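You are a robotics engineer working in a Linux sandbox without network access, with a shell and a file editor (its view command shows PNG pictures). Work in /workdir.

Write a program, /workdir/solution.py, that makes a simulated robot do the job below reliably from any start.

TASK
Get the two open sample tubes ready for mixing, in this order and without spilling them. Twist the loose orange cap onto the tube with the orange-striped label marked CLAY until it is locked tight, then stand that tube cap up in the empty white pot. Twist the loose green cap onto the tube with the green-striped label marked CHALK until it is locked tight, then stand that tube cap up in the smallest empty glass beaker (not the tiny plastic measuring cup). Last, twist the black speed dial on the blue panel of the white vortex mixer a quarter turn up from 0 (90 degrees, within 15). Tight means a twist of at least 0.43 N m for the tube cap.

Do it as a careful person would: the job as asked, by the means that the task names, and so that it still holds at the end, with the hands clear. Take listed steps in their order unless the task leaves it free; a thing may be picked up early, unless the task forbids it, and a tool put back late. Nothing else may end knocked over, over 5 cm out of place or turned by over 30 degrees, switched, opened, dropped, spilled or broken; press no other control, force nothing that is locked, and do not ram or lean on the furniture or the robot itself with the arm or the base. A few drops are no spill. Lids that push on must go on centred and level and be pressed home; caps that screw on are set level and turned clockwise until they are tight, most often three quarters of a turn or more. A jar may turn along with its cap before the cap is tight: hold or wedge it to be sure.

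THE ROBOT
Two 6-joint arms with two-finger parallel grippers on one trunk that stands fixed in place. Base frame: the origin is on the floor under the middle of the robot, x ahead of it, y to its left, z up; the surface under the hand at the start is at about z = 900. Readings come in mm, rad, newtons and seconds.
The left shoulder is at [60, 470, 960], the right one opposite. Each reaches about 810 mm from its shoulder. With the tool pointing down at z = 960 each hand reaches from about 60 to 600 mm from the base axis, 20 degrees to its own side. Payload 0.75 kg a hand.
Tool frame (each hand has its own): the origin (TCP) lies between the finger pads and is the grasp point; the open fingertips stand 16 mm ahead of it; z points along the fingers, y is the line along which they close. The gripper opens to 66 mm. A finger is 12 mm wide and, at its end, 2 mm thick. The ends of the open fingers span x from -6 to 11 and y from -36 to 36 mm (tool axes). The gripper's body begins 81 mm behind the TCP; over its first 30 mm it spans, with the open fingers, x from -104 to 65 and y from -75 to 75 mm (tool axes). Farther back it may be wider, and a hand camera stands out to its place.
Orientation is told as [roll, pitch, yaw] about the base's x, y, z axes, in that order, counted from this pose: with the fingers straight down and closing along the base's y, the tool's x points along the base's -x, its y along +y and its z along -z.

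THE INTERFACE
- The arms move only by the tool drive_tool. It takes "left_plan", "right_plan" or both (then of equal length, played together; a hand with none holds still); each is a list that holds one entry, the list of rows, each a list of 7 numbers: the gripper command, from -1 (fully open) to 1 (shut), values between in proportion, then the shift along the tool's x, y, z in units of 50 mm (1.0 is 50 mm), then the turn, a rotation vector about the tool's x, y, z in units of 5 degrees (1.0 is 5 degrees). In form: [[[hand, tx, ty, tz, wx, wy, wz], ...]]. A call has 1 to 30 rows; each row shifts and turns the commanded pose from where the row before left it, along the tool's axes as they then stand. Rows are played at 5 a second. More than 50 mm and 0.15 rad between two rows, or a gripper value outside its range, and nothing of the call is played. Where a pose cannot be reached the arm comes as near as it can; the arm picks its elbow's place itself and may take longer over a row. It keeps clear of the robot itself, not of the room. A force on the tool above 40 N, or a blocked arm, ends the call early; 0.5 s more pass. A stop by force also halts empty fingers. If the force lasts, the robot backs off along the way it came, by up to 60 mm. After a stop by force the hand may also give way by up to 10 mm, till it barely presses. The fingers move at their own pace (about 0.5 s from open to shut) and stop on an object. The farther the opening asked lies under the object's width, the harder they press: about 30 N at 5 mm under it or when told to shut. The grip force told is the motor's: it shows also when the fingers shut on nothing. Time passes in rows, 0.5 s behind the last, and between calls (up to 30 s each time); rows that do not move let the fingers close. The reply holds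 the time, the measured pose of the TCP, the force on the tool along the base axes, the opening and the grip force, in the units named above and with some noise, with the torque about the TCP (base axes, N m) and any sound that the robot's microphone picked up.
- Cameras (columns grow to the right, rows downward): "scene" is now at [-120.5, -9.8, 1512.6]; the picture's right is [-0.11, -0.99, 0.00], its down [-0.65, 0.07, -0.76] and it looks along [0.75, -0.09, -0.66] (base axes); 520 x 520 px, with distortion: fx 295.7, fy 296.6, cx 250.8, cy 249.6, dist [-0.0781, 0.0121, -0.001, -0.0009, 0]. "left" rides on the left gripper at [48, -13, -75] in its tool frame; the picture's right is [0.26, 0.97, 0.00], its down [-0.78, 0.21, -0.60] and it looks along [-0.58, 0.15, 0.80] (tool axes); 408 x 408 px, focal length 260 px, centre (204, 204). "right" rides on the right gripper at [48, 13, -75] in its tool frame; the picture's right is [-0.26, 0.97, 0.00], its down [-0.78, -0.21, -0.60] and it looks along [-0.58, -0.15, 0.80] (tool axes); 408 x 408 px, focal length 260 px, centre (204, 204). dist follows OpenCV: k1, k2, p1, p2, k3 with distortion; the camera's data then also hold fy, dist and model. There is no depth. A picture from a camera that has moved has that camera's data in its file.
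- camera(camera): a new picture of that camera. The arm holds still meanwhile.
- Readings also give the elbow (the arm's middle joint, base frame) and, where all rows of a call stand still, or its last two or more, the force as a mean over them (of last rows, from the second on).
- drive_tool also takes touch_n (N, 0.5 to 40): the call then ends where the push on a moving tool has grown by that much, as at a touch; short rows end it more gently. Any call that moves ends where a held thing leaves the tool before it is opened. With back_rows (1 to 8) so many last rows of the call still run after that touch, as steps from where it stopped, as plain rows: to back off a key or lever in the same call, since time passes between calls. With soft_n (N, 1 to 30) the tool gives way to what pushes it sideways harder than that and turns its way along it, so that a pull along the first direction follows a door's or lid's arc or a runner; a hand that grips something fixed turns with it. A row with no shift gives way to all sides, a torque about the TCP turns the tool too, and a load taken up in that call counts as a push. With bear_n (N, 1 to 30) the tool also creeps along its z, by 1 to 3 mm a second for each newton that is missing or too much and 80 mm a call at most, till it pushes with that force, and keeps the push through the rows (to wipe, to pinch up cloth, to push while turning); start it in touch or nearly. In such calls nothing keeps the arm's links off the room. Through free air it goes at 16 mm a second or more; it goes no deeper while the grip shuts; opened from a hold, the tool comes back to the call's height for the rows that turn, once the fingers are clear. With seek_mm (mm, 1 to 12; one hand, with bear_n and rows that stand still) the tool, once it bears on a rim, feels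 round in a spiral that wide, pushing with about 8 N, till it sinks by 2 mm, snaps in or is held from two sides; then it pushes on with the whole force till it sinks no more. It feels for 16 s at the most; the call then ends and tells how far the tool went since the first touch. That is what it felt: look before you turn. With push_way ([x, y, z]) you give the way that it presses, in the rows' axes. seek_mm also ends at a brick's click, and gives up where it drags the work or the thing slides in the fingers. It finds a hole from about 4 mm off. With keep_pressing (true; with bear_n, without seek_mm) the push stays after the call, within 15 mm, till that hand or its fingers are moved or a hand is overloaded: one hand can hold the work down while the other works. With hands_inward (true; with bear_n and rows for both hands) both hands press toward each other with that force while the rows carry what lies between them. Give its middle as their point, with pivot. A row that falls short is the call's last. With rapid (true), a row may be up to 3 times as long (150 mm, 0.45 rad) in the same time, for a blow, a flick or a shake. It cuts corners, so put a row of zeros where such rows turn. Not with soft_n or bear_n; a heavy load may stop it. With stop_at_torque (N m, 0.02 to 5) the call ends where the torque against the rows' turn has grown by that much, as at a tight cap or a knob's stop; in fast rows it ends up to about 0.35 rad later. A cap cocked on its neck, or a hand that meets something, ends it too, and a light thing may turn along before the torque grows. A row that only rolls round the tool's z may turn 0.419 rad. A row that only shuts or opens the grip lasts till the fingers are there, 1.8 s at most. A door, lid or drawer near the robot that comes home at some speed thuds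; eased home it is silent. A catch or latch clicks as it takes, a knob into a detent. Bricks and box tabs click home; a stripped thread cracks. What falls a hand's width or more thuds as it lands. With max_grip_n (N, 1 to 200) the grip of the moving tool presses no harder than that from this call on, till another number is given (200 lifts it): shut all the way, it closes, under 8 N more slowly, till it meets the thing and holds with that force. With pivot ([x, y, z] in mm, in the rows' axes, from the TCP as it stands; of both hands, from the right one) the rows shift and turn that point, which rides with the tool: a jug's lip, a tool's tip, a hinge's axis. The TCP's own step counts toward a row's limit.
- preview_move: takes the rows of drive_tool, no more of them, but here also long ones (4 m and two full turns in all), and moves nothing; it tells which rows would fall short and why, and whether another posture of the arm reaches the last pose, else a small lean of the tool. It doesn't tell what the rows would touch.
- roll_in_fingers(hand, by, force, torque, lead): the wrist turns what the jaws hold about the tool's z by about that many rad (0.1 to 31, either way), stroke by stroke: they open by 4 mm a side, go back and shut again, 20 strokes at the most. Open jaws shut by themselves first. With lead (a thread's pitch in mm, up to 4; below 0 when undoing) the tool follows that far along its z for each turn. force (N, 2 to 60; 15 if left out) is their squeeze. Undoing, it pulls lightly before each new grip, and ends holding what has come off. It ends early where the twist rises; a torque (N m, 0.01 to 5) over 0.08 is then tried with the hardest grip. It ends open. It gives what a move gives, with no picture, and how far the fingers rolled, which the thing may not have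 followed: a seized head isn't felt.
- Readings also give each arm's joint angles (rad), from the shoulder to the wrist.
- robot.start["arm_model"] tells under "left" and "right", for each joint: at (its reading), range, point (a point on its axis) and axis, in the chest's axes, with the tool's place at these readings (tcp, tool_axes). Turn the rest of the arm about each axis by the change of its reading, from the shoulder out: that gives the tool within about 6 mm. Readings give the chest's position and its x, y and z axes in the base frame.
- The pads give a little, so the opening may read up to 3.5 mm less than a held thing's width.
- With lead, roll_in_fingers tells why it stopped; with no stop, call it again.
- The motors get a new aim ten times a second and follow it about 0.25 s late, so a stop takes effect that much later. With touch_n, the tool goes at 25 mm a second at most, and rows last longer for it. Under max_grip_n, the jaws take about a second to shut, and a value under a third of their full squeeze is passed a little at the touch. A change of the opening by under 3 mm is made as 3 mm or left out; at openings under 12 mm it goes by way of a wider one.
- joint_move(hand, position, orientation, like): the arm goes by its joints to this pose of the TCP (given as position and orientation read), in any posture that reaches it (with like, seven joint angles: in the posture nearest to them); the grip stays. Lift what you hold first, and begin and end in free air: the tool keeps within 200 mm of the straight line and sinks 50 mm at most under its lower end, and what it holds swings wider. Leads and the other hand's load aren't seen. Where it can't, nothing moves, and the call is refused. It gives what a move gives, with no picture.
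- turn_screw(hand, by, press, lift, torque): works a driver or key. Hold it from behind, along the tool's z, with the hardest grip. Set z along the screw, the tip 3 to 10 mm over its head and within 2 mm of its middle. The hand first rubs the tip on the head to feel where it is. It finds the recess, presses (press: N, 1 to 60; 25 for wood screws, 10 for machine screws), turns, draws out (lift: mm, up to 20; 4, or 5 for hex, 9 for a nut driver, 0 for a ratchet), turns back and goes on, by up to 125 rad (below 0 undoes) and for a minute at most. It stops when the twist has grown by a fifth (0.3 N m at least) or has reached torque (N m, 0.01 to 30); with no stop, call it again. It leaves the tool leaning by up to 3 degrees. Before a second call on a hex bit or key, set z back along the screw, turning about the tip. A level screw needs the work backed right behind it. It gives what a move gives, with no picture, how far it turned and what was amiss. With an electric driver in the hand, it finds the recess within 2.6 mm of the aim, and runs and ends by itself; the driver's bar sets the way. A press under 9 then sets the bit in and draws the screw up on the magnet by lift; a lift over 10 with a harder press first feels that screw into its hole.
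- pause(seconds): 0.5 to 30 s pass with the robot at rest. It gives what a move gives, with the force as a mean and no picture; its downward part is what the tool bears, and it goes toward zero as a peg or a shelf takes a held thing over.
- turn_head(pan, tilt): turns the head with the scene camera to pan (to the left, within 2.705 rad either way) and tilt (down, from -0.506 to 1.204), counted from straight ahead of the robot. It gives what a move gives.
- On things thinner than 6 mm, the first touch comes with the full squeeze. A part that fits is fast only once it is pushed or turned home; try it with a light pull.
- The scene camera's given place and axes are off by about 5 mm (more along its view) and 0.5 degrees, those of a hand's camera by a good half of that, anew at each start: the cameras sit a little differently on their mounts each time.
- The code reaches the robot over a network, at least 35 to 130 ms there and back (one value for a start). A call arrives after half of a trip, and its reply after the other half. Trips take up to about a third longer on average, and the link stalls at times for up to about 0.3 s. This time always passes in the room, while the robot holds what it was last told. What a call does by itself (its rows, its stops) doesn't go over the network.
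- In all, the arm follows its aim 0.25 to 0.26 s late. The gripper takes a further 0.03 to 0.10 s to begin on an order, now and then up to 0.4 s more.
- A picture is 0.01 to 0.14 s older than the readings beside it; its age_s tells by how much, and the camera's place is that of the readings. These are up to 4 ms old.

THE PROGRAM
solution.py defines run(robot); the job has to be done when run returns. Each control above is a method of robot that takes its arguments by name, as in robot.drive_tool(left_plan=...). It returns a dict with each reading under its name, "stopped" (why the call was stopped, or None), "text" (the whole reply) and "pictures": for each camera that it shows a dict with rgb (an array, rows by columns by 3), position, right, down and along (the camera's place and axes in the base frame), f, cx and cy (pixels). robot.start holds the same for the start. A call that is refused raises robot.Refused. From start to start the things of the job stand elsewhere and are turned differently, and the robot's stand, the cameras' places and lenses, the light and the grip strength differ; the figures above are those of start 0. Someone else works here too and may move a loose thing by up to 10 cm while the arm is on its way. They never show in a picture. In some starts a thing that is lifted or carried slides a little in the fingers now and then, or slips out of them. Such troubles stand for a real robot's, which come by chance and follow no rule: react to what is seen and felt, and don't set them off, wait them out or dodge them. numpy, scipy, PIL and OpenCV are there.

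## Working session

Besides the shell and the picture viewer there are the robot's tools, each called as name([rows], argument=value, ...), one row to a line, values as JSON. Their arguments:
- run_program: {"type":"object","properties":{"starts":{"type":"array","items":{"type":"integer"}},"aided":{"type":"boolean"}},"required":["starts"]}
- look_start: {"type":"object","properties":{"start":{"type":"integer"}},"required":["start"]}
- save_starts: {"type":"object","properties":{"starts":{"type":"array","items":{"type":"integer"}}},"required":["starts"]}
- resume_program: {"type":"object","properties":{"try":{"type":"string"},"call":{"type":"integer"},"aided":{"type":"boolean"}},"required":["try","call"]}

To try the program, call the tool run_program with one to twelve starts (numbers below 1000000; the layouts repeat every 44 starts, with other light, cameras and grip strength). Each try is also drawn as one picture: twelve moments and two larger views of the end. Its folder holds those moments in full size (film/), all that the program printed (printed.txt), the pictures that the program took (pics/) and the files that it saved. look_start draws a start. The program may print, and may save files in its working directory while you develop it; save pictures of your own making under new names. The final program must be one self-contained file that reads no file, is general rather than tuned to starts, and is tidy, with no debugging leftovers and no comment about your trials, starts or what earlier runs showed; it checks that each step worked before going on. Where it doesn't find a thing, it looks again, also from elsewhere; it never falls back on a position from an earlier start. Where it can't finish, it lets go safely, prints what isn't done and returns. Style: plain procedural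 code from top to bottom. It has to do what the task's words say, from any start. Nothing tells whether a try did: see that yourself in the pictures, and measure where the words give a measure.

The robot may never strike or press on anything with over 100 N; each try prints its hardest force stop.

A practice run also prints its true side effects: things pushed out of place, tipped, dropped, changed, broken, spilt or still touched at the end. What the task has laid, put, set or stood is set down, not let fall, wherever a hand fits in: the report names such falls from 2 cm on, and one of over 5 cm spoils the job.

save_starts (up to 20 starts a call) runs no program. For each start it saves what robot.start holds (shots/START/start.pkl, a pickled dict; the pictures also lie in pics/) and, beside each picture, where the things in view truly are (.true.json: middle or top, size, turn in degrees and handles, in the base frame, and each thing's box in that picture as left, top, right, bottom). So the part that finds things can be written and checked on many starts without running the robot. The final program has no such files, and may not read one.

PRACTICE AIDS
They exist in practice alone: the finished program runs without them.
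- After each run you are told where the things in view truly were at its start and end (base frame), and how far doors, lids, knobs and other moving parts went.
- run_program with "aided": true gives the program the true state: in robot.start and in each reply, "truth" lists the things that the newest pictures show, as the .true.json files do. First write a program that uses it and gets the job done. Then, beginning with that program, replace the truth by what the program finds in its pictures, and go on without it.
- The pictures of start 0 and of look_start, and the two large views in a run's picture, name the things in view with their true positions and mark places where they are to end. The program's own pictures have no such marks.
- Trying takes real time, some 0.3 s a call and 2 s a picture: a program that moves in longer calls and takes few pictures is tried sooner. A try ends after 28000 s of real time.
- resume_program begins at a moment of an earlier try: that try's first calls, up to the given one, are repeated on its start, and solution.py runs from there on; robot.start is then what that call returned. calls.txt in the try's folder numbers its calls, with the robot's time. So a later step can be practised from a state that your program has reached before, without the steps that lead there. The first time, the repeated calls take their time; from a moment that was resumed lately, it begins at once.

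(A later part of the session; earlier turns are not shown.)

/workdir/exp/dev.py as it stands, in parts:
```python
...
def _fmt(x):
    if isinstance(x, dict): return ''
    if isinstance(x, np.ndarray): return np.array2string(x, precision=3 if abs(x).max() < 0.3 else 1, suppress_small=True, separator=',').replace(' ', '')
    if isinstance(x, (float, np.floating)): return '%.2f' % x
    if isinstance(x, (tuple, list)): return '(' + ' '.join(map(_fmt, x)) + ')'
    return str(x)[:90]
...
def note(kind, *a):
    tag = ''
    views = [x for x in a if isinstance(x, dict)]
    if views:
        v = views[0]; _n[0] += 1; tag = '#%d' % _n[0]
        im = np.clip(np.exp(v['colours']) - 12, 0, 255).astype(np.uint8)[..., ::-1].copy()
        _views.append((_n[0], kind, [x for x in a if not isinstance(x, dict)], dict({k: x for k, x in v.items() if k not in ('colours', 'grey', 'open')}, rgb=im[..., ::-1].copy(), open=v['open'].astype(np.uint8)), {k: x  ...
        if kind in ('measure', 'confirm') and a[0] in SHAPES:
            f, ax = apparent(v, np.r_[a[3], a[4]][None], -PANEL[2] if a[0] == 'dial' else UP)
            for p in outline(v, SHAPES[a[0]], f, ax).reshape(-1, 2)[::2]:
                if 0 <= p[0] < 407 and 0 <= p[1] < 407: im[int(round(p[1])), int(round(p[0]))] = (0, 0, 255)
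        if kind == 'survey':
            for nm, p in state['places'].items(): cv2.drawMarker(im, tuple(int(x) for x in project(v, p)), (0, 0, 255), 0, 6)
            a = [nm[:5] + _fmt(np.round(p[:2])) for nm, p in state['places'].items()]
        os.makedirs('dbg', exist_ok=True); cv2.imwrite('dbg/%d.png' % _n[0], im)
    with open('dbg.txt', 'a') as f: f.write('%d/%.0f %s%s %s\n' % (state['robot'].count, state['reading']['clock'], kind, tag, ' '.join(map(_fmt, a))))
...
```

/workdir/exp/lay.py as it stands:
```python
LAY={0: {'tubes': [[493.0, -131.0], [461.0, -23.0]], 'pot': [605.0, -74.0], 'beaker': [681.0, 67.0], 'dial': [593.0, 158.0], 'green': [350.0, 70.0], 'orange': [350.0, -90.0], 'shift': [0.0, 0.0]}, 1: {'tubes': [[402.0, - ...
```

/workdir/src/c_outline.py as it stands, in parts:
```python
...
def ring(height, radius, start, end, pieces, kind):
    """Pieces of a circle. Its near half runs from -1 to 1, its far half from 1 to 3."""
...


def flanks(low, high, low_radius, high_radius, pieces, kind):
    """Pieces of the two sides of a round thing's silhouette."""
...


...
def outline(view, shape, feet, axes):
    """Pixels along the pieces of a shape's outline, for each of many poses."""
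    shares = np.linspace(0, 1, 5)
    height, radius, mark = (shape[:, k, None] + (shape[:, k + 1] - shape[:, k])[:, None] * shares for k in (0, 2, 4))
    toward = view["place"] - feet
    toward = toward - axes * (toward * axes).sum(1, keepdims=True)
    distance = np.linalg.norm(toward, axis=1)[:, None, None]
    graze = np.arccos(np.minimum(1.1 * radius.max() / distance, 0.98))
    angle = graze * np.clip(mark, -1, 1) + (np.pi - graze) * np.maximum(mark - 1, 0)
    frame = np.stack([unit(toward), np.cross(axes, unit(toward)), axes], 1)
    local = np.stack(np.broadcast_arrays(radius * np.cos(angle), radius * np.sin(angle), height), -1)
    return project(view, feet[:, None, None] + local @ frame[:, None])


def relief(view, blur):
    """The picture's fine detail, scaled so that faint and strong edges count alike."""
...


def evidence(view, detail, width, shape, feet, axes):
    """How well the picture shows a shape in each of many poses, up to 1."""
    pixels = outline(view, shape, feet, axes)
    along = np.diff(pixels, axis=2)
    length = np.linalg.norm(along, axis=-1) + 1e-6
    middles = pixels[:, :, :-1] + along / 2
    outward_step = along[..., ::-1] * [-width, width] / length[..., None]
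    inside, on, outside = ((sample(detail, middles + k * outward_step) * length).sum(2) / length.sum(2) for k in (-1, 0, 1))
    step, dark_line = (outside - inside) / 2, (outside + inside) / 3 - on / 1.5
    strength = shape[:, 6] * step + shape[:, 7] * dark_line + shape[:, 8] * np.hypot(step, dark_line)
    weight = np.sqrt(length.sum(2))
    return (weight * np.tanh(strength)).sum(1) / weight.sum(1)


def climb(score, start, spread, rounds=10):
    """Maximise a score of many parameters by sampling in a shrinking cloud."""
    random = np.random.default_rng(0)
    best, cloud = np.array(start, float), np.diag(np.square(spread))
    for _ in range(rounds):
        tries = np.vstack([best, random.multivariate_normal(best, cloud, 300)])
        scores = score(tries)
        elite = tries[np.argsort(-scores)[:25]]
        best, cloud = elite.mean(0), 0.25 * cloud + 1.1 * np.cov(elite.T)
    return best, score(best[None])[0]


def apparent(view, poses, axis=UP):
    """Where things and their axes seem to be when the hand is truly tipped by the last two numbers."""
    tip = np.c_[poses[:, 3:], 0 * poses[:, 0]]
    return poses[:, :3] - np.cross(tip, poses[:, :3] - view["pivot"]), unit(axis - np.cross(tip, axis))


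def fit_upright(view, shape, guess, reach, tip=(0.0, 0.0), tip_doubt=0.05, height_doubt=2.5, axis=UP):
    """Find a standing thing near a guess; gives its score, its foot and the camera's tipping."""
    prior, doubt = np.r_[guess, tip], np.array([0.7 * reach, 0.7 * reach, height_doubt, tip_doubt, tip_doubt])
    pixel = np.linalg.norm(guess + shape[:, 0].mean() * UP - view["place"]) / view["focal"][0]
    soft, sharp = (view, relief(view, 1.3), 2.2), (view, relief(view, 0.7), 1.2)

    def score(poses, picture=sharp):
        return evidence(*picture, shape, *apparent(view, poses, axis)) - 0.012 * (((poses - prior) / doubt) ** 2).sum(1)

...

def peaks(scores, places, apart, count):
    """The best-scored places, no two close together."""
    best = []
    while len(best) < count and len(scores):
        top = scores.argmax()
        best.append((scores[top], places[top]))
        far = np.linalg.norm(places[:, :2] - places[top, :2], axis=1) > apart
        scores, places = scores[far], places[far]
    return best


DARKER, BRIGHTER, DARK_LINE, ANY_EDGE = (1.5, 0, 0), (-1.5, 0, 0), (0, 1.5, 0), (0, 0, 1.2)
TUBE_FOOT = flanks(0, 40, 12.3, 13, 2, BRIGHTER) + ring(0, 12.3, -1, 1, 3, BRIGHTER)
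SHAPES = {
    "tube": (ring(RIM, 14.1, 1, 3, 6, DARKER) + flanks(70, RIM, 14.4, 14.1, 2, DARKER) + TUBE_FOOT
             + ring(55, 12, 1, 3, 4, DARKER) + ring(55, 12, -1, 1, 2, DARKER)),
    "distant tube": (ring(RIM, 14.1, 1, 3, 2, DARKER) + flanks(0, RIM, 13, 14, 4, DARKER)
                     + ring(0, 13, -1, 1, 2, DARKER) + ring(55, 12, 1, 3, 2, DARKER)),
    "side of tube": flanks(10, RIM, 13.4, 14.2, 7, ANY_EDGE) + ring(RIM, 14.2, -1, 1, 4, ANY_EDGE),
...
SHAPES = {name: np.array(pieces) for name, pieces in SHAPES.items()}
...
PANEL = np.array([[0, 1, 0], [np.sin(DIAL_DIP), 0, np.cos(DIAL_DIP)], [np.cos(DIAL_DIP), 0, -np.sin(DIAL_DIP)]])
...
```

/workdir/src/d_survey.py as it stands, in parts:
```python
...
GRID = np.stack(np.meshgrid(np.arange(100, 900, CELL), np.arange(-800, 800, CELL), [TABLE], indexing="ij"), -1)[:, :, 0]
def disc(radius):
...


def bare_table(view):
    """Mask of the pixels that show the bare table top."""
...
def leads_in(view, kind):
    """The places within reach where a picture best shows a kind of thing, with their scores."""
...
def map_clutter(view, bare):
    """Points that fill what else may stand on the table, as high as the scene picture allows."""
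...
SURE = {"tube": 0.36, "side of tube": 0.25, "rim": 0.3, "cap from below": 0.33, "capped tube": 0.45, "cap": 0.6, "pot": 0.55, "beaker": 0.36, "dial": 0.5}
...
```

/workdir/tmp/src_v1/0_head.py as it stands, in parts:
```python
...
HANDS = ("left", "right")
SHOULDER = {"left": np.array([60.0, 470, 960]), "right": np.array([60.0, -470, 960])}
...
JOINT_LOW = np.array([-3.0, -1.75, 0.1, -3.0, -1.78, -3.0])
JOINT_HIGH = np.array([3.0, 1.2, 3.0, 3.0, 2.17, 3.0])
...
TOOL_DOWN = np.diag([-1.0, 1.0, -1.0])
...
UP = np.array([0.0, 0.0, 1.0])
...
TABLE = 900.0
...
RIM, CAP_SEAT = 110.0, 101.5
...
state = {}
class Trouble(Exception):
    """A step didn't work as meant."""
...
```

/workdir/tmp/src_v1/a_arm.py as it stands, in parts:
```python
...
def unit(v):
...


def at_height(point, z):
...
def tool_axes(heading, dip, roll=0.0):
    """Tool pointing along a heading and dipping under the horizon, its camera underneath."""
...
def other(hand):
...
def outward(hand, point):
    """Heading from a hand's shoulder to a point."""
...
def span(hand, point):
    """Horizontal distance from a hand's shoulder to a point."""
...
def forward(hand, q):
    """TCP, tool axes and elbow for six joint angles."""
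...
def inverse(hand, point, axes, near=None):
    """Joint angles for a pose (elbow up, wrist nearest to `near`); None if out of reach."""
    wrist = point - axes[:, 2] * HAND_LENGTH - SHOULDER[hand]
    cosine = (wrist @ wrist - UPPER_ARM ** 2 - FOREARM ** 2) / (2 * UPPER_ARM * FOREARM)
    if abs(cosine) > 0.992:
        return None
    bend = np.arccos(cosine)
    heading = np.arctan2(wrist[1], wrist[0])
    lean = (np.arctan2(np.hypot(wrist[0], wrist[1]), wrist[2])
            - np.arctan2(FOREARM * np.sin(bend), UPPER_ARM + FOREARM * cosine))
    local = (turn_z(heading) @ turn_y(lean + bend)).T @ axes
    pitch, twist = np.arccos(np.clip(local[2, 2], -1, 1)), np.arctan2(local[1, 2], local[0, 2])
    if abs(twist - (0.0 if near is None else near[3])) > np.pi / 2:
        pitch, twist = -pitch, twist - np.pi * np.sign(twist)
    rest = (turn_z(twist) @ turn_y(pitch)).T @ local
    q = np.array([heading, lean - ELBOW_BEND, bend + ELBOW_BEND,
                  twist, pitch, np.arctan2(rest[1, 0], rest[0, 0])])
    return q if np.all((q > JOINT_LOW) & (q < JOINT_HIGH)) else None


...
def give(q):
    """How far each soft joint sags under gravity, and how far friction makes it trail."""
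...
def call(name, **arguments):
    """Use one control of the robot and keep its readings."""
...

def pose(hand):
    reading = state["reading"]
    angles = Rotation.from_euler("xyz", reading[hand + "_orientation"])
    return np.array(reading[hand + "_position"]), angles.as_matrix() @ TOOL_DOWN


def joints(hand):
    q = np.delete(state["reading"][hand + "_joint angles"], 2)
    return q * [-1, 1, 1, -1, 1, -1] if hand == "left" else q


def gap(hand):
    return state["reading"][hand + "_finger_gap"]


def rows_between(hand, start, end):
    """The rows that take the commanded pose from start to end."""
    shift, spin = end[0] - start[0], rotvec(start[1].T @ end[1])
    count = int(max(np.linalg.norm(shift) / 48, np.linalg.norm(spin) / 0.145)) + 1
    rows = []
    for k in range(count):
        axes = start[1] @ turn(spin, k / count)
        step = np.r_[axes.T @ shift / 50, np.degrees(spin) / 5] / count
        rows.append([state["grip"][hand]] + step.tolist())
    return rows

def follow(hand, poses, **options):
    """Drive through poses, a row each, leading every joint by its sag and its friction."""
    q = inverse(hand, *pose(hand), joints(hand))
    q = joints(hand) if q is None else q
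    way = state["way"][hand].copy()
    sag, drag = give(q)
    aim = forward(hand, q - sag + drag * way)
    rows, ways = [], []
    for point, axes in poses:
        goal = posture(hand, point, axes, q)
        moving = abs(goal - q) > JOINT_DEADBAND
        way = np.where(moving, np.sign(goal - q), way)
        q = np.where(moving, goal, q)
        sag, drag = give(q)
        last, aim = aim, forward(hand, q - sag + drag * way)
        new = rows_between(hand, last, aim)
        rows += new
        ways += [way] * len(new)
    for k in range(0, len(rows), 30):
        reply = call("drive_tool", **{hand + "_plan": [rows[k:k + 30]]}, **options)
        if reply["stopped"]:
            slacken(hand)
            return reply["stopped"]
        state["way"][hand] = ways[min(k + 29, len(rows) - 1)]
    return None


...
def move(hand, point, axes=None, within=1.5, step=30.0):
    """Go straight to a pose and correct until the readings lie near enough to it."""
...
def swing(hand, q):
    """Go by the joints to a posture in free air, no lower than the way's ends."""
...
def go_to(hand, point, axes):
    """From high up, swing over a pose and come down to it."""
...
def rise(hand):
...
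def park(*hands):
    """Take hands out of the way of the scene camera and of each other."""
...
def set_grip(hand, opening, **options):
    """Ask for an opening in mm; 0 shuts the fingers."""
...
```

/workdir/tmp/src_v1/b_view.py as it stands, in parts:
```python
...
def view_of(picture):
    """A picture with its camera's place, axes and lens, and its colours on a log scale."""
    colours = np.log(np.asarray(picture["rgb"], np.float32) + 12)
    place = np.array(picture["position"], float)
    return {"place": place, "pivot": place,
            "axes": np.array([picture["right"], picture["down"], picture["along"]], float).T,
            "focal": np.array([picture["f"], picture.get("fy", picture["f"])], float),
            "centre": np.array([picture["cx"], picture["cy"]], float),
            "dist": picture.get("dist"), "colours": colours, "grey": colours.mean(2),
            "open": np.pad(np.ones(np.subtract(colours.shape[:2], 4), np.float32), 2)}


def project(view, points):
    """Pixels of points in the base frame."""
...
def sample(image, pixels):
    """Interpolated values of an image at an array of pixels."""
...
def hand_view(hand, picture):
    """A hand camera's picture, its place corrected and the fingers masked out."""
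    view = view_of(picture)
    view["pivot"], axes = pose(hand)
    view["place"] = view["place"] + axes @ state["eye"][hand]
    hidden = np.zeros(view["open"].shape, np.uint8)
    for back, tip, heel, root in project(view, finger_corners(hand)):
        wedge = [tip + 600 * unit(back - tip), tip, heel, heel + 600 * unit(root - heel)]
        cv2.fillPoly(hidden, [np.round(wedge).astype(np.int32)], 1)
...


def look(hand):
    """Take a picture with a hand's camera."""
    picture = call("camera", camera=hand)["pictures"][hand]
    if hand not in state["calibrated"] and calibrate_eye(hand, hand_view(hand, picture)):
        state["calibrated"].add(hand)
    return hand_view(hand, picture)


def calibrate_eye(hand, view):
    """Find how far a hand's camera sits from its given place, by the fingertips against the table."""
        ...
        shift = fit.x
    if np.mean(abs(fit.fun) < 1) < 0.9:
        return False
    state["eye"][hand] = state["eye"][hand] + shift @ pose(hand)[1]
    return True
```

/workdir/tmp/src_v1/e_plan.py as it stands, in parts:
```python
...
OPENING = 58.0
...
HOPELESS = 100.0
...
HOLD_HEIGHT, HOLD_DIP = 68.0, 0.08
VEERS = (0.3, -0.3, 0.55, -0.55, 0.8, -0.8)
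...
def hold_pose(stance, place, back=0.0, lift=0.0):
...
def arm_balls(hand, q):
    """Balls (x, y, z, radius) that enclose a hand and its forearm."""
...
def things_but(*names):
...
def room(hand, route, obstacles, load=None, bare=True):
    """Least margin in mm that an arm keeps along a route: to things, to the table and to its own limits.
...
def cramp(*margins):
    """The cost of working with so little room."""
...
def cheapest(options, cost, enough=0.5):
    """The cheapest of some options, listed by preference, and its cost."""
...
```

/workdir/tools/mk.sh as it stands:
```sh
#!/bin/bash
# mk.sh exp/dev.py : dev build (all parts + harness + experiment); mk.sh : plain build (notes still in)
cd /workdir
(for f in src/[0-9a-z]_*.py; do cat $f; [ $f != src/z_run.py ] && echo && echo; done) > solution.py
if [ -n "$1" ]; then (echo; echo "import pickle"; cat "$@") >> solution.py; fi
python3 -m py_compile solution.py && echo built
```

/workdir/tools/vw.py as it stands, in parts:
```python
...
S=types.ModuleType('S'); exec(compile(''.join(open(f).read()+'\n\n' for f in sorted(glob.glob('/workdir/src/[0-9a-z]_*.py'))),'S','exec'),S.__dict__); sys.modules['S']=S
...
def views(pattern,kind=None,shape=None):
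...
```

```bash
cd /workdir; cp -r src tmp/src_v2; python3 - <<'E'
import re
def sub(path, old, new):
    s=open(path).read(); assert s.count(old)==1,(path,old,s.count(old)); open(path,'w').write(s.replace(old,new))
A='src/a_arm.py'
sub(A,'''    return q if np.all((q > JOINT_LOW) & (q < JOINT_HIGH)) else None
''','''    return q if leeway(hand, q) > 0 else None


def leeway(hand, q):
    """The angle that is left to the joint nearest its limit."""
    read = q - state["offsets"][hand]
    return min((read - JOINT_LOW).min(), (JOINT_HIGH - read).min())


def displaced(hand, q, offsets, point, axes):
    """Where something that rides on a hand gets to when the joints turn on by some offsets."""
    (before, old_axes, _), (after, new_axes, _) = forward(hand, q), forward(hand, q + offsets)
    spin = new_axes @ old_axes.T
    return after + spin @ (point - before), spin @ axes
''')
sub(A,'''def pose(hand):
    reading = state["reading"]
    angles = Rotation.from_euler("xyz", reading[hand + "_orientation"])
    return np.array(reading[hand + "_position"]), angles.as_matrix() @ TOOL_DOWN


def joints(hand):
    q = np.delete(state["reading"][hand + "_joint angles"], 2)
    return q * [-1, 1, 1, -1, 1, -1] if hand == "left" else q
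''','''def joints(hand):
    """An arm's true joint angles."""
    q = np.delete(state["reading"][hand + "_joint angles"], 2)
    return (q * [-1, 1, 1, -1, 1, -1] if hand == "left" else q) + state["offsets"][hand]


def truly(hand, point, axes):
    """The true place and axes of something on a hand, from those that are read."""
    offsets = state["offsets"][hand]
    return displaced(hand, joints(hand) - offsets, offsets, np.array(point, float), axes)


def read_axes(hand):
    return Rotation.from_euler("xyz", state["reading"][hand + "_orientation"]).as_matrix() @ TOOL_DOWN


def pose(hand):
    return truly(hand, state["reading"][hand + "_position"], read_axes(hand))
''')
sub(A,'''leading every joint by its sag and its friction."""''','''leading every joint by its offset, sag and friction."""''')
sub(A,'''    way = state["way"][hand].copy()
    sag, drag = give(q)
    aim = forward(hand, q - sag + drag * way)
''','''    way, offsets = state["way"][hand], state["offsets"][hand]
    sag, drag = give(q)
    aim = forward(hand, q - offsets - sag + drag * way)
''')
sub(A,"last, aim = aim, forward(hand, q - sag + drag * way)","last, aim = aim, forward(hand, q - offsets - sag + drag * way)")
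B='src/b_view.py'
sub(B,'''    place = np.array(picture["position"], float)
    return {"place": place, "pivot": place,
''','''    return {"place": np.array(picture["position"], float),
''')
sub(B,'''    view["pivot"], axes = pose(hand)
    view["place"] = view["place"] + axes @ state["eye"][hand]
''','''    place, view["axes"] = truly(hand, view["place"], view["axes"])
    view["place"] = place + pose(hand)[1] @ state["eye"].get(hand, np.zeros(3))
''')
sub(B,'''    if hand not in state["calibrated"] and calibrate_eye(hand, hand_view(hand, picture)):
        state["calibrated"].add(hand)
''','''    if hand not in state["eye"]:
        calibrate_eye(hand, hand_view(hand, picture))
''')
sub(B,'''    if np.mean(abs(fit.fun) < 1) < 0.9:
        return False
    state["eye"][hand] = state["eye"][hand] + shift @ pose(hand)[1]
    return True
''','''    if np.mean(abs(fit.fun) < 1) >= 0.9:
        state["eye"][hand] = shift @ pose(hand)[1]
''')
C='src/c_outline.py'
s=open(C).read()
a=s.index('def evidence('); b=s.index('def peaks(')
s=s[:a]+'''def evidence(view, detail, width, shape, feet, axes):
    """How well the picture shows a shape in each of many poses, up to 1. An edge counts if it runs along a whole piece."""
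    pixels = outline(view, shape, feet, axes)
    along = np.diff(pixels, axis=2)
    length = np.linalg.norm(along, axis=-1) + 1e-6
    middles = pixels[:, :, :-1] + along / 2
    outward_step = along[..., ::-1] * np.float32([-width, width]) / length[..., None]
    inside, on, outside = (sample(detail, middles + k * outward_step) for k in (-1, 0, 1))
    steps, dark_lines = (outside - inside) / 2, (outside + inside) / 3 - on / 1.5
    step, dark_line = steps.mean(2), dark_lines.mean(2)
    strength = shape[:, 6] * step + shape[:, 7] * dark_line + shape[:, 8] * np.hypot(step, dark_line)
    steadiness = (step ** 2 + dark_line ** 2) / ((steps ** 2 + dark_lines ** 2).mean(2) + 1e-4)
    weight = np.sqrt(length.sum(2))
    return (weight * steadiness * np.tanh(strength)).sum(1) / weight.sum(1)


def climb(score, start, spread, rounds=10):
    """Maximise a score of many parameters by sampling in a shrinking cloud."""
    random = np.random.default_rng(0)
    best, cloud = np.array(start, float), np.diag(np.square(spread))
    for _ in range(rounds):
        tries = np.vstack([best, random.multivariate_normal(best, cloud, 200)])
        elite = tries[np.argsort(-score(tries))[:18]]
        best, cloud = elite.mean(0), 0.25 * cloud + 1.1 * np.cov(elite.T)
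    return best, score(best[None])[0]


def fit_shape(view, name, guess, reach, rise=2.5, lean=0.02, axis=UP):
    """Find a round thing within reach of a guess, with its height and lean a little in doubt.

    Gives the score, the thing's foot and its axis."""
    shape = SHAPES[name]
    middle = shape[:, :2].mean()
    prior, doubt = np.r_[guess + middle * axis, 0, 0], np.array([0.7 * reach, 0.7 * reach, rise, lean, lean])
    pixel = np.linalg.norm(prior[:3] - view["place"]) / view["focal"][0]
    soft, sharp = (view, relief(view, 1.3), 2.2), (view, relief(view, 0.7), 1.2)

    def placed(poses):
        axes = unit(axis + np.c_[poses[:, 3:], 0 * poses[:, 0]])
        return poses[:, :3] - middle * axes, axes

    def score(poses, picture=sharp):
        return evidence(*picture, shape, *placed(poses)) - 0.012 * (((poses - prior) / doubt) ** 2).sum(1)

    random, batches = np.random.default_rng(0), 1 + int((reach / pixel / 20) ** 2)
    tries = prior + doubt * np.c_[random.uniform(-1.4, 1.4, (1000 * batches, 2)), random.normal(0, 0.7, (1000 * batches, 3))]
    rough = np.concatenate([score(batch, soft) for batch in np.split(tries, batches)])
    spread, fits = np.r_[3 * pixel, 3 * pixel, 0.5 * doubt[2:]], []
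    for _, start in peaks(rough, tries, 5 * pixel, min(batches + 1, 4)):
        start = climb(lambda poses: score(poses, soft), start, spread, 5)[0]
        fits.append(climb(score, start, 0.5 * spread))
    best, value = max(fits, key=lambda fit: fit[1])
    feet, axes = placed(best[None])
    note("measure", name, view, value, feet[0], axes[0], guess)
    return value, feet[0], axes[0]


'''+s[b:]
s=s.replace("shares = np.linspace(0, 1, 5)","shares = np.linspace(0, 1, 7)")
s=s.replace("    return project(view, feet[:, None, None] + local @ frame[:, None])","    return project(view, feet[:, None, None] + local @ frame[:, None]).astype(np.float32)")
s=s.replace("(0, 0, 1.2)","(0, 0, 1.8)")
a=s.index('    "tube": ('); b=s.index('    "distant tube"')
s=s[:a]+'''    "tube": (flanks(0, RIM, 13, 14.2, 7, ANY_EDGE) + ring(0, 13, -1, 1, 3, ANY_EDGE) + ring(RIM, 14.1, 1, 3, 3, ANY_EDGE)
             + ring(55, 12.3, -1, 3, 4, DARKER)),
'''+s[b:]
open(C,'w').write(s)
E
cat > src/d_calibrate.py <<'E'
# ---------------------------------------------------------------- calibrating the arms
# Each joint's reading is off by a few degrees. Pictures of the two caps from many postures tell by how much.

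MARKS = ("orange cap", "green cap")
OFFSET_DOUBT = np.array([0.025, 0.02, 0.025, 0.06, 0.05, 0.05])


def viewpoints(hand, marks, count):
    """A round of widely differing postures, high over the bench, from which a hand's camera has marks in view."""
    view, (point, axes) = look(hand), pose(hand)
    clear, options = cv2.erode(view["open"], disc(22)), []
    tries = np.random.default_rng(0).uniform([-0.5, -0.8, 0.6, -1.2, -0.3, -2.7], [0.5, 0.6, 1.9, 1.2, 1.9, 2.7], (12000, 6))
    for q in tries + [outward(hand, marks.mean(0)), 0, 0, 0, 0, 0]:
        there, turned, _ = forward(hand, q)
        if (1130 < there[2] < 1210 and 180 < there[0] < 520 and abs(there[1] - 0.3 * SHOULDER[hand][1]) < 290 and turned[2, 2] < -0.2
                and sample(clear, project(view, point + (marks - there) @ turned @ axes.T)).min() > 0.5):
            options.append(q)
    if len(options) < count:
        raise Trouble(f"the {hand} hand can't get the caps into view")
    options, chosen = np.array(options), [0]
    apart = cdist(options * [2, 2, 2, 1, 1, 0.4], options * [2, 2, 2, 1, 1, 0.4])
    while len(chosen) < count:
        chosen.append(apart[chosen].min(0).argmax())
    return sorted(options[chosen], key=lambda q: q[5])


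def sight_marks(hand, marks, count):
    """Where the marks show from several postures: (hand, posture, view, number of the mark, pixel) for each sighting."""
    sightings = []
    for q in viewpoints(hand, marks, count):
        state["parked"].discard(hand)
        swing(hand, q)
        view = look(hand)
        for number, name in enumerate(MARKS):
            for _, lead in leads_in(view, name)[:1]:
                score, foot, _ = fit_shape(view, "cap", lead, 8, rise=15, lean=0.06)
                if score > SURE["cap"] and np.linalg.norm(foot - marks[number]) < 130:
                    sightings.append((hand, joints(hand), view, number, project(view, foot + 6 * UP)))
    park(hand)
    return sightings


def calibrate_arms(count=6):
    """Find the joints' offsets, and with them the true places of the caps."""
    marks = np.array([state["places"][name] for name in MARKS])
    sightings = sight_marks("left", marks, count) + sight_marks("right", marks, count)

    def misfits(x):
        offsets, places = dict(zip(HANDS, x[:12].reshape(2, 6) * OFFSET_DOUBT)), marks + np.c_[x[12:].reshape(2, 2) * 7, [6, 6]]
        misses = []
        for hand, q, view, number, pixel in sightings:
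            place, axes = displaced(hand, q, offsets[hand], view["place"], view["axes"])
            misses.append(project(dict(view, place=place, axes=axes), places[number]) - pixel)
        return np.r_[np.ravel(misses) / 1.5, x]

    x = least_squares(misfits, np.zeros(16), loss="soft_l1").x
    x = least_squares(misfits, x, loss="cauchy", f_scale=2).x
    misses = 1.5 * np.linalg.norm(misfits(x)[:-16].reshape(-1, 2), axis=1)
    note("calibration", np.degrees(x[:12].reshape(2, 6) * OFFSET_DOUBT), x[12:] * 7, misses)
    state["sightings"] = [(h, q, {k: v[k] for k in ("place", "axes", "focal", "centre", "dist")}, n, p) for h, q, v, n, p in sightings]
    for hand in HANDS:
        if sum(sighting[0] == hand and miss < 4 for sighting, miss in zip(sightings, misses)) < count + 1:
            raise Trouble(f"the {hand} hand's pictures of the caps don't agree")
    for hand, offsets in zip(HANDS, x[:12].reshape(2, 6) * OFFSET_DOUBT):
        state["offsets"][hand] = state["offsets"][hand] + offsets
    for name, mark, shift in zip(MARKS, marks, x[12:].reshape(2, 2) * 7):
        state["places"][name] = mark + np.r_[shift, 0]
    state["scene shift"] = np.r_[x[12:].reshape(2, 2).mean(0) * 7, 0]
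E
python3 - <<'E'
import re
s=open('/workdir/exp/dev.py').read()
s=s.replace('''        if kind in ('measure', 'confirm') and a[0] in SHAPES:
            f, ax = apparent(v, np.r_[a[3], a[4]][None], -PANEL[2] if a[0] == 'dial' else UP)
            for p in outline(v, SHAPES[a[0]], f, ax).reshape(-1, 2)[::2]:''','''        if kind == 'measure':
            for p in outline(v, SHAPES[a[0]], a[3][None], a[4][None]).reshape(-1, 2)[::2]:''')
s=s.replace("precision=3 if abs(x).max() < 0.3 else 1, suppress_small=True, separator=',').replace(' ', '')","precision=3 if abs(x).max() <= 1 else 1, suppress_small=True, separator=',', max_line_width=999).replace(' ', '').replace('\\n', '')")
open('/workdir/exp/dev.py','w').write(s)
E
cat > exp/e7.py <<'E'
def _run(robot):
    L = LAY[int(os.getcwd().split('start')[-1]) % 44]
    state.update(robot=robot, reading=robot.start, places={}, looks={}, capped=set(), done=set(), parked=set(), eye={},
                 grip=dict.fromkeys(HANDS, -1.0), way={hand: np.zeros(6) for hand in HANDS}, offsets={hand: np.zeros(6) for hand in HANDS})
    call("turn_head", pan=0, tilt=0.75)
    for hand in HANDS: set_grip(hand, OPENING)
    park(*HANDS)
    scene = view_of(call("camera", camera="scene")["pictures"]["scene"]); bare = bare_table(scene)
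    state["edge"] = GRID[np.argmax(sample(bare, project(scene, GRID[:, 100:220])).mean(1) > 0.5), 0, 0]
    for n in MARKS: state['places'][n] = leads_in(scene, n)[0][1]
    marks = dict(state['places'])
    calibrate_arms(9)
    pickle.dump((marks, state['sightings'], state['offsets']), open('cal.pkl', 'wb'))
    print('caps off', [np.round(state['places'][n][:2] - L[n.split()[0]], 1) for n in MARKS])
    for n, p in (('CLAY tube', L['tubes'][0]), ('CHALK tube', L['tubes'][1]), ('pot', L['pot']), ('beaker', L['beaker'])):
        state['places'][n] = np.r_[p, TABLE]
    state["clutter"] = cKDTree(map_clutter(scene, bare))
    def pic(h, tag, name): note('data', tag, look(h), name, h, state['offsets'][h])
    for h in HANDS:
        for name in ('CLAY tube', 'CHALK tube', 'pot', 'beaker'):
            P = state['places'][name]; sp = span(h, P); side = 1 if h == 'left' else -1
            try:
                if 'tube' not in name:
                    if sp <= span(other(h), P):
                        A = tool_axes(outward(h, P) + 0.3 * side, 0.6, np.pi)
                        go_to(h, at_height(P, 1135) - 165 * unit(at_height(A[:, 2], 0)), A); pic(h, 'slant', name); rise(h)
                    continue
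                if sp < 560:
                    A = tool_axes(outward(h, P), np.pi / 2)
                    go_to(h, at_height(P, 1080) + 90 * A[:, 0], A); pic(h, 'low', name); rise(h)
                if 480 < sp < 790:
                    others = things_but(name)
                    st, c = cheapest([(h, v, HOLD_DIP, 0.0) for v in (0.0,) + VEERS], lambda s: cramp(room(h, [hold_pose(s, P, 75, 12), hold_pose(s, P, 30)], others)))
                    if c < HOPELESS:
                        go_to(h, *hold_pose((h, st[1], 0.8, 0.0), P, 100, 60)); pic(h, 'A', name); rise(h)
                        go_to(h, *hold_pose(st, P, 65, 12)); pic(h, 'C', name)
                        move(h, *hold_pose(st, P, 25), within=3); pic(h, 'E', name)
                        move(h, *hold_pose(st, P), within=1.2); pic(h, 'F', name)
                        set_grip(h, 0); pic(h, 'G', name); note('gap', gap(h)); set_grip(h, OPENING)
                        move(h, *hold_pose(st, P, 65, 12), within=8); rise(h)
            except Trouble as e:
                print(h, name, e); rise(h)
        park(h)
E
cat > tmp/v14.py <<'E'
import sys; sys.path.insert(0,'tools')
from vw import *
from data import layout
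S.state.update(offsets={h:np.zeros(6) for h in S.HANDS},eye={})
V={}
for d,n,a,v,rd in views('030_start1002',('data',)): V.setdefault(a[2],(v,rd))
for sh in ((0,0),(50,-150),(0,200),(50,200),(0,-150)):
  for h in S.HANDS:
    v,rd=V[h]; S.state['reading']=rd; S.look=lambda h:v; t=time.time()
    marks=np.array([[350,-90,900.],[350,70,900]])+[*sh,0]
    Q=np.array(S.viewpoints(h,marks,6)); low=min((S.arm_balls(h,q)[:,2]-S.arm_balls(h,q)[:,3]).min() for q in Q)
    print(sh,h,'%.1fs'%(time.time()-t),'lowest %.0f'%low,np.round(Q.min(0),1),np.round(Q.max(0),1))
E
python3 tmp/v14.py
```

```text
(0, 0) left 1.4s lowest 1096 [-1.4 -0.5  0.6 -1.1  0.9 -2.3] [-0.6  0.6  1.9  0.9  1.6  2.3]
(0, 0) right 0.9s lowest 1135 [ 0.6 -0.6  0.7 -0.9  1.1 -1.7] [1.4 0.5 1.9 0.9 1.9 2.6]
(50, -150) left 1.0s lowest 1094 [-1.2 -0.6  0.7 -1.   0.3 -2.6] [-0.7  0.6  1.9  0.9  1.7  2.3]
(50, -150) right 1.4s lowest 1105 [ 0.3 -0.4  0.7 -0.3  0.7 -2.3] [1.1 0.3 1.9 0.4 1.8 2.4]
(0, 200) left 1.6s lowest 1114 [-1.  -0.7  0.7 -0.9  0.9 -1.7] [-0.4  0.5  1.8  0.5  1.9  2.6]
(0, 200) right 1.5s lowest 1104 [ 0.7 -0.8  0.8 -1.2  0.2 -2.7] [1.5 0.4 1.9 0.6 1.8 2.3]
(50, 200) left 1.6s lowest 1104 [-1.2 -0.4  0.7 -0.9  1.  -1.9] [-0.3  0.5  1.9  1.2  1.9  2.3]
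(50, 200) right 1.6s lowest 1104 [ 0.6 -0.8  0.8 -1.2  0.2 -2.7] [1.4 0.4 1.9 0.6 1.8 2.3]
(0, -150) left 1.1s lowest 1094 [-1.6 -0.7  0.7 -1.   0.2 -2.6] [-0.8  0.6  1.9  0.9  1.7  2.3]
(0, -150) right 0.9s lowest 1114 [ 0.3 -0.8  0.8 -0.7  0.9 -1.3] [1.2 0.4 1.9 0.6 1.8 2.6]
```

```bash
cd /workdir; tools/mk.sh exp/dev.py exp/lay.py exp/e7.py
```

```text
built
```

run_program(starts=[1001,1004,1020,1003], aided=true)

```text
start 1001: the program ran to its end; ended at 160 s after 80 calls; force stops 0; side effects: none; picture: runs/031_start1001/film.png
truly, at the start (base frame, mm): sample tube middle [422.0, -234.0, 955.0], turned 41.0 degrees; rod pot middle [520.0, -37.0, 945.0], turned -82.0 degrees; sample tube middle [381.0, 120.0, 955.0], turned -101.0 degrees; small beaker middle [673.0, 68.0, 936.0], turned -12.0 degrees; vortex speed dial middle [593.0, 158.0, 953.0], turned to 0.0 degrees (shut 0.0, open 180.0); tube cap middle [341.0, -490.0, 993.0], turned -110.0 degrees; sample tube middle [341.0, -490.0, 948.0], turned -110.0 degrees; glass beaker middle [408.0, -437.0, 945.0], turned -115.0 degrees; rubber stopper middle [403.0, -453.0, 922.0], turned -90.0 degrees; tube cap middle [350.0, 70.0, 906.0], turned -90.0 degrees; steel nut middle [369.0, -590.0, 902.0], turned -75.0 degrees; rate key middle [514.0, -507.0, 945.0], slid to -0.0 (shut 0.0, open 2.0); volume key middle [514.0, -531.0, 945.0], slid to -0.0 (shut 0.0, open 2.0); stop key middle [514.0, -555.0, 945.0], slid to -0.0 (shut 0.0, open 2.0); run key middle [514.0, -579.0, 945.0], slid to -0.0 (shut 0.0, open 2.0); syringe tip cap middle [390.0, -672.0, 908.0], turned -90.0 degrees
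truly, at the end (base frame, mm): sample tube middle [422.0, -234.0, 955.0], turned 41.0 degrees; rod pot middle [520.0, -37.0, 945.0], turned -82.0 degrees; sample tube middle [390.0, 114.0, 955.0], turned -97.0 degrees; small beaker middle [673.0, 68.0, 936.0], turned -12.0 degrees; vortex speed dial middle [593.0, 158.0, 953.0], turned to 0.0 degrees (shut 0.0, open 180.0); tube cap middle [341.0, -490.0, 993.0], turned -110.0 degrees; sample tube middle [341.0, -490.0, 948.0], turned -110.0 degrees; glass beaker middle [408.0, -437.0, 945.0], turned -115.0 degrees; rubber stopper middle [403.0, -453.0, 922.0], turned -90.0 degrees; rate key middle [514.0, -507.0, 945.0], slid to -0.0 (shut 0.0, open 2.0); steel nut middle [369.0, -590.0, 902.0], turned -75.0 degrees; volume key middle [514.0, -531.0, 945.0], slid to -0.0 (shut 0.0, open 2.0); stir dial middle [559.0, 370.0, 951.0], turned to 0.0 degrees (shut 0.0, open 180.0); stop key middle [514.0, -555.0, 945.0], slid to -0.0 (shut 0.0, open 2.0); heat dial middle [559.0, 470.0, 951.0], turned to 0.0 degrees (shut 0.0, open 180.0); run key middle [514.0, -579.0, 945.0], slid to -0.0 (shut 0.0, open 2.0)
truly, parts that move: vortex speed dial turns from 0 (shut) to 180 (open) degrees: 0 at the start, 0 to 0 on the way, 0 at the end; rate key slides from 0 (shut) to 2 (open) mm: -0 at the start, -0 to -0 on the way, -0 at the end; volume key slides from 0 (shut) to 2 (open) mm: -0 at the start, -0 to -0 on the way, -0 at the end; stop key slides from 0 (shut) to 2 (open) mm: -0 at the start, -0 to -0 on the way, -0 at the end; run key slides from 0 (shut) to 2 (open) mm: -0 at the start, -0 to -0 on the way, -0 at the end; stir dial turns from 0 (shut) to 180 (open) degrees: 0 at the start, 0 to 0 on the way, 0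 at the end; heat dial turns from 0 (shut) to 180 (open) degrees: 0 at the start, 0 to 0 on the way, 0 at the end; vortex cup slides from 0 (shut) to 4 (open) mm: -0 at the start, -0 to -0 on the way, -0 at the end
caps off [array([-5.2,  6. ]), array([-7.9,  8.7])]

start 1004: the program ran to its end; ended at 170 s after 85 calls; force stops 0; side effects: none; picture: runs/031_start1004/film.png
truly, at the start (base frame, mm): sample tube middle [383.0, -246.0, 955.0], turned 52.0 degrees; rod pot middle [579.0, -197.0, 945.0], turned 79.0 degrees; sample tube middle [470.0, 232.0, 955.0], turned -127.0 degrees; small beaker middle [596.0, 50.0, 936.0], turned 125.0 degrees; vortex speed dial middle [593.0, 158.0, 953.0], turned to 0.0 degrees (shut 0.0, open 180.0); tube cap middle [350.0, -90.0, 906.0], turned -90.0 degrees; tube cap middle [350.0, 70.0, 906.0], turned -90.0 degrees; tube cap middle [341.0, -490.0, 993.0], turned -110.0 degrees; measuring cup middle [542.0, -295.0, 919.0], turned -90.0 degrees; glass beaker middle [408.0, -437.0, 945.0], turned -115.0 degrees; sample tube middle [341.0, -490.0, 948.0], turned -110.0 degrees; stir dial middle [559.0, 370.0, 951.0], turned to 0.0 degrees (shut 0.0, open 180.0); vortex cup middle [673.0, 180.0, 994.0], slid to -0.0 (shut 0.0, open 4.0)
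truly, at the end (base frame, mm): sample tube middle [383.0, -247.0, 955.0], turned 52.0 degrees; rod pot middle [579.0, -197.0, 945.0], turned 79.0 degrees; sample tube middle [470.0, 232.0, 955.0], turned -127.0 degrees; small beaker middle [596.0, 50.0, 936.0], turned 125.0 degrees; vortex speed dial middle [593.0, 158.0, 953.0], turned to 0.0 degrees (shut 0.0, open 180.0); tube cap middle [341.0, -490.0, 993.0], turned -110.0 degrees; sample tube middle [341.0, -490.0, 948.0], turned -110.0 degrees; glass beaker middle [408.0, -437.0, 945.0], turned -115.0 degrees; rubber stopper middle [403.0, -454.0, 922.0], turned -90.0 degrees; rate key middle [514.0, -507.0, 945.0], slid to -0.0 (shut 0.0, open 2.0); steel nut middle [369.0, -590.0, 902.0], turned -75.0 degrees; volume key middle [514.0, -531.0, 945.0], slid to -0.0 (shut 0.0, open 2.0); stir dial middle [559.0, 370.0, 951.0], turned to 0.0 degrees (shut 0.0, open 180.0); heat dial middle [559.0, 470.0, 951.0], turned to 0.0 degrees (shut 0.0, open 180.0); stop key middle [514.0, -555.0, 945.0], slid to -0.0 (shut 0.0, open 2.0); run key middle [514.0, -579.0, 945.0], slid to -0.0 (shut 0.0, open 2.0)
truly, parts that move: vortex speed dial turns from 0 (shut) to 180 (open) degrees: 0 at the start, 0 to 0 on the way, 0 at the end; stir dial turns from 0 (shut) to 180 (open) degrees: 0 at the start, 0 to 0 on the way, 0 at the end; vortex cup slides from 0 (shut) to 4 (open) mm: -0 at the start, -0 to -0 on the way, -0 at the end; heat dial turns from 0 (shut) to 180 (open) degrees: 0 at the start, 0 to 0 on the way, 0 at the end; volume key slides from 0 (shut) to 2 (open) mm: -0 at the start, -0 to -0 on the way, -0 at the end; stop key slides from 0 (shut) to 2 (open) mm: -0 at the start, -0 to -0 on the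 way, -0 at the end; run key slides from 0 (shut) to 2 (open) mm: -0 at the start, -0 to -0 on the way, -0 at the end; rate key slides from 0 (shut) to 2 (open) mm: -0 at the start, -0 to -0 on the way, -0 at the end
caps off [array([1. , 1.2]), array([-0.5,  0.6])]

start 1020: the program ran to its end; ended at 111 s after 51 calls; force stops 2, the hardest at 40 N; side effects: none; picture: runs/031_start1020/film.png
truly, at the start (base frame, mm): sample tube middle [476.0, -193.0, 955.0], turned -100.0 degrees; rod pot middle [592.0, -172.0, 945.0], turned -104.0 degrees; sample tube middle [509.0, 168.0, 955.0], turned 1.0 degrees; small beaker middle [539.0, 21.0, 936.0], turned -58.0 degrees; vortex speed dial middle [593.0, 158.0, 953.0], turned to 0.0 degrees (shut 0.0, open 180.0); tube cap middle [341.0, -490.0, 993.0], turned -110.0 degrees; sample tube middle [341.0, -490.0, 948.0], turned -110.0 degrees; glass beaker middle [408.0, -437.0, 945.0], turned -115.0 degrees; rubber stopper middle [403.0, -453.0, 922.0], turned -90.0 degrees; tube cap middle [350.0, 70.0, 906.0], turned -90.0 degrees; steel nut middle [369.0, -590.0, 902.0], turned -75.0 degrees; rate key middle [514.0, -507.0, 945.0], slid to -0.0 (shut 0.0, open 2.0); volume key middle [514.0, -531.0, 945.0], slid to -0.0 (shut 0.0, open 2.0); stop key middle [514.0, -555.0, 945.0], slid to -0.0 (shut 0.0, open 2.0); run key middle [514.0, -579.0, 945.0], slid to -0.0 (shut 0.0, open 2.0); syringe tip cap middle [390.0, -672.0, 908.0], turned -90.0 degrees
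truly, at the end (base frame, mm): sample tube middle [476.0, -193.0, 955.0], turned -100.0 degrees; rod pot middle [592.0, -172.0, 945.0], turned -104.0 degrees; sample tube middle [509.0, 168.0, 955.0], turned 1.0 degrees; small beaker middle [539.0, 21.0, 936.0], turned -58.0 degrees; tube cap middle [350.0, -90.0, 906.0], turned -90.0 degrees; tube cap middle [350.0, 70.0, 906.0], turned -90.0 degrees; tube cap middle [341.0, -490.0, 993.0], turned -110.0 degrees; measuring cup middle [542.0, -295.0, 919.0], turned -90.0 degrees; sample tube middle [341.0, -490.0, 948.0], turned -110.0 degrees; glass beaker middle [408.0, -437.0, 945.0], turned -115.0 degrees; rubber stopper middle [403.0, -453.0, 922.0], turned -90.0 degrees; computer mouse middle [690.0, -278.0, 919.0], turned -10.0 degrees; dial middle [760.0, -70.0, 948.0], turned to 0.0 degrees (shut 0.0, open 355.0); kitchen timer middle [760.0, -70.0, 917.0], turned -90.0 degrees; rate key middle [514.0, -507.0, 945.0], slid to -0.0 (shut 0.0, open 2.0); vortex cup middle [673.0, 180.0, 994.0], slid to -0.0 (shut 0.0, open 4.0)
truly, parts that move: vortex speed dial turns from 0 (shut) to 180 (open) degrees: 0 at the start, 0 to 0 on the way, 0 at the end; rate key slides from 0 (shut) to 2 (open) mm: -0 at the start, -0 to -0 on the way, -0 at the end; volume key slides from 0 (shut) to 2 (open) mm: -0 at the start, -0 to -0 on the way, -0 at the end; stop key slides from 0 (shut) to 2 (open) mm: -0 at the start, -0 to -0 on the way, -0 at the end; run key slides from 0 (shut) to 2 (open) mm: -0 at the start, -0 to -0 on the way, -0 at the end; stir dial turns from 0 (shut) to 180 (open) degrees: 0 at the start, 0 to 0 on the way, 0 at the end; heat dial turns from 0 (shut) to 180 (open) degrees: 0 at the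 start, 0 to 0 on the way, 0 at the end; vortex cup slides from 0 (shut) to 4 (open) mm: -0 at the start, -0 to -0 on the way, -0 at the end
caps off [array([10.5,  1.9]), array([7.9, 2.5])]
left CLAY tube the left hand was stopped: stopped in row 4 (left hand): the force on the tool passed its limit at 40 N (the readings are from after the stop); the commanded pose is now the measured one
e on the tool passed its limit at 40 N (the readings are from after the stop); the commanded pose is now the measured one

During handling of the above exception, another exception occurred:

Traceback (most recent call last):
  File "solution.py", line 1529, in run
    try: _run(c)
         ~~~~^^^
  File "solution.py", line 1574, in _run
    print(h, name, e); rise(h)
                       ~~~~^^^
  File "solution.py", line 296, in rise
    move(hand, *forward(hand, raised(hand, joints(hand)))[:2], within=25)
    ~~~~^^^^^^^^^^^^^^^^^^^^^^^^^^^^^^^^^^^^^^^^^^^^^^^^^^^^^^^^^^^^^^^^^
  File "solution.py", line 256, in move
    raise Trouble(f"the {hand} hand was stopped: {stopped}")
<run_path>.Trouble: the left hand was stopped: stopped in row 3 (left hand): the force on the tool passed its limit at 40 N (the readings are from after the stop); the commanded pose is now the measured one

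start 1003: the program ran to its end; ended at 232 s after 132 calls; force stops 0; side effects: spilled 49 ml or g; something was spilt; picture: runs/031_start1003/film.png
truly, at the start (base frame, mm): sample tube middle [503.0, -167.0, 955.0], turned -167.0 degrees; rod pot middle [631.0, -251.0, 945.0], turned 159.0 degrees; sample tube middle [452.0, -104.0, 955.0], turned -106.0 degrees; small beaker middle [657.0, -160.0, 936.0], turned -100.0 degrees; vortex speed dial middle [593.0, 58.0, 953.0], turned to 0.0 degrees (shut 0.0, open 180.0); tube cap middle [350.0, -190.0, 906.0], turned -90.0 degrees; tube cap middle [350.0, -30.0, 906.0], turned -90.0 degrees; heat dial middle [559.0, 370.0, 951.0], turned to 0.0 degrees (shut 0.0, open 180.0); beaker with blue crystals middle [580.0, 485.0, 947.0], turned -90.0 degrees; large beaker middle [595.0, 590.0, 956.0], turned -90.0 degrees; stir dial middle [559.0, 270.0, 951.0], turned to 0.0 degrees (shut 0.0, open 180.0); measuring cup middle [542.0, -395.0, 919.0], turned -90.0 degrees; glass beaker middle [408.0, -537.0, 945.0], turned -115.0 degrees; tube cap middle [341.0, -590.0, 993.0], turned -110.0 degrees
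truly, at the end (base frame, mm): sample tube middle [551.0, -215.0, 914.0], turned -133.0 degrees; rod pot middle [631.0, -251.0, 945.0], turned 159.0 degrees; sample tube middle [476.0, -162.0, 914.0], turned -165.0 degrees; small beaker middle [657.0, -160.0, 936.0], turned -100.0 degrees; vortex speed dial middle [593.0, 58.0, 953.0], turned to 0.0 degrees (shut 0.0, open 180.0); tube cap middle [341.0, -590.0, 993.0], turned -110.0 degrees; sample tube middle [341.0, -590.0, 948.0], turned -110.0 degrees; glass beaker middle [408.0, -537.0, 945.0], turned -115.0 degrees; rubber stopper middle [403.0, -554.0, 922.0], turned -90.0 degrees; tube cap middle [350.0, -190.0, 906.0], turned -90.0 degrees; heat dial middle [559.0, 370.0, 951.0], turned to 0.0 degrees (shut 0.0, open 180.0); measuring cup middle [542.0, -395.0, 919.0], turned -90.0 degrees; stir dial middle [559.0, 270.0, 951.0], turned to 0.0 degrees (shut 0.0, open 180.0); rate key middle [514.0, -607.0, 945.0], slid to -0.0 (shut 0.0, open 2.0); beaker with blue crystals middle [580.0, 485.0, 947.0], turned -90.0 degrees; volume key middle [514.0, -631.0, 945.0], slid to -0.0 (shut 0.0, open 2.0)
truly, parts that move: vortex speed dial turns from 0 (shut) to 180 (open) degrees: 0 at the start, 0 to 0 on the way, 0 at the end; heat dial turns from 0 (shut) to 180 (open) degrees: 0 at the start, 0 to 0 on the way, 0 at the end; stir dial turns from 0 (shut) to 180 (open) degrees: 0 at the start, 0 to 0 on the way, 0 at the end; rate key slides from 0 (shut) to 2 (open) mm: -0 at the start, -0 to -0 on the way, -0 at the end; volume key slides from 0 (shut) to 2 (open) mm: -0 at the start, -0 to -0 on the way, -0 at the end; stop key slides from 0 (shut) to 2 (open) mm: -0 at the start, -0 to -0 on the way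, -0 at the end; vortex cup slides from 0 (shut) to 4 (open) mm: -0 at the start, -0 to -0 on the way, -0 at the end; run key slides from 0 (shut) to 2 (open) mm: -0 at the start, -0 to -0 on the way, -0 at the end
caps off [array([ 8.1, -0.2]), array([6.4, 1.3])]
```

```bash
cd /workdir; for s in 1001 1004 1020 1003; do grep -E "calibration|gap|reply|swing" runs/031_start$s/dbg.txt | cut -c1-420; done; grep -n "" runs/031_start1020/calls.txt | tail -5
```

```text
46/96 calibration [[-1.1,0.2,0.2,6.3,3.8,-5.2],[0.9,-0.4,0.2,-0.5,0.1,-0.5]] [-14.2,6.,-16.9,8.7] [0.4,0.3,0.8,1.,1.8,1.9,1.1,0.5,0.9,0.3,0.,0.8,0.6,2.1,2.6,1.2,1.1,0.4,0.7,1.3,1.1,0.5,1.3,1.6,1.4,1.7,1.8,0.6,0.2]
72/140 gap 24.10
47/99 calibration [[2.2,0.,0.1,-4.5,2.,-1.],[-0.2,-0.,-0.1,1.3,-0.3,3.5]] [6.,-6.3,4.5,-6.9] [0.3,0.8,0.8,0.6,1.,0.7,1.1,1.9,0.7,0.1,1.,0.6,0.9,0.6,1.,0.5,0.6,0.5,0.4,0.7,0.9,0.5,0.7,0.5,0.2,1.2,0.6,0.9,0.8,0.2,0.4,0.4,0.5,0.4,0.9]
52/109 reply drive_tool None left hand out of reach, approached as far as the arm can: row 8 (row 8: the arm can't take
52/112 swing left 0.66
53/112 reply drive_tool None left hand out of reach, approached as far as the arm can: row 1 (row 1: the arm can't take
54/113 reply drive_tool None left hand out of reach, approached as far as the arm can: row 1 (row 1: the arm can't take
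55/113 reply drive_tool None left hand out of reach, approached as far as the arm can: row 1 (row 1: the arm can't take
56/114 reply drive_tool None left hand out of reach, approached as far as the arm can: row 1 (row 1: the arm can't take
64/123 gap 25.00
46/101 calibration [[2.5,-0.4,0.5,-4.2,-0.3,2.9],[0.,-0.3,0.3,1.6,-4.5,2.]] [5.5,-5.6,2.9,-5.] [0.6,0.5,0.5,0.5,0.6,0.2,1.6,2.,0.7,1.,0.6,0.1,1.,0.9,1.5,1.3,0.9,0.6,2.6,1.8,0.4,0.7,0.2,0.6,0.8,0.9,0.5,0.3,1.7,1.8,1.3,1.4,0.8,0.1,0.2,0.6]
50/109 reply drive_tool stopped in row 4 (left hand): the force on the tool passed its limit at 40 N (the readings stops so far: 1, the hardest at 40 N stopped in row 4 (left hand): the force on the tool passed its limit at 40 N (the readings
51/110 reply drive_tool stopped in row 3 (left hand): the force on the tool passed its limit at 40 N (the readings stops so far: 2, the hardest at 40 N stopped in row 3 (left hand): the force on the tool passed its limit at 40 N (the readings
46/100 calibration [[1.1,-0.4,0.6,-0.6,0.3,0.9],[-0.2,-0.1,-0.2,-0.3,-1.5,0.4]] [4.1,-7.7,2.4,-3.7] [0.9,0.9,2.5,1.8,1.7,2.,1.7,2.,0.8,0.8,1.4,1.7,0.2,0.3,0.8,1.5,2.1,1.4,1.2,0.8,1.4,1.4,0.7,1.1,0.6,0.4,1.8,2.4,1.3,1.2,0.8,1.,0.4,0.5,1.2,0.8]
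59/120 gap 26.10
79/144 gap 0.00
100/174 gap 0.00
120/206 gap 0.00
47:47 106.4 s drive_tool
48:48 108.7 s drive_tool
49:49 108.8 s camera
50:50 110.2 s drive_tool
51:51 111.4 s drive_tool
```

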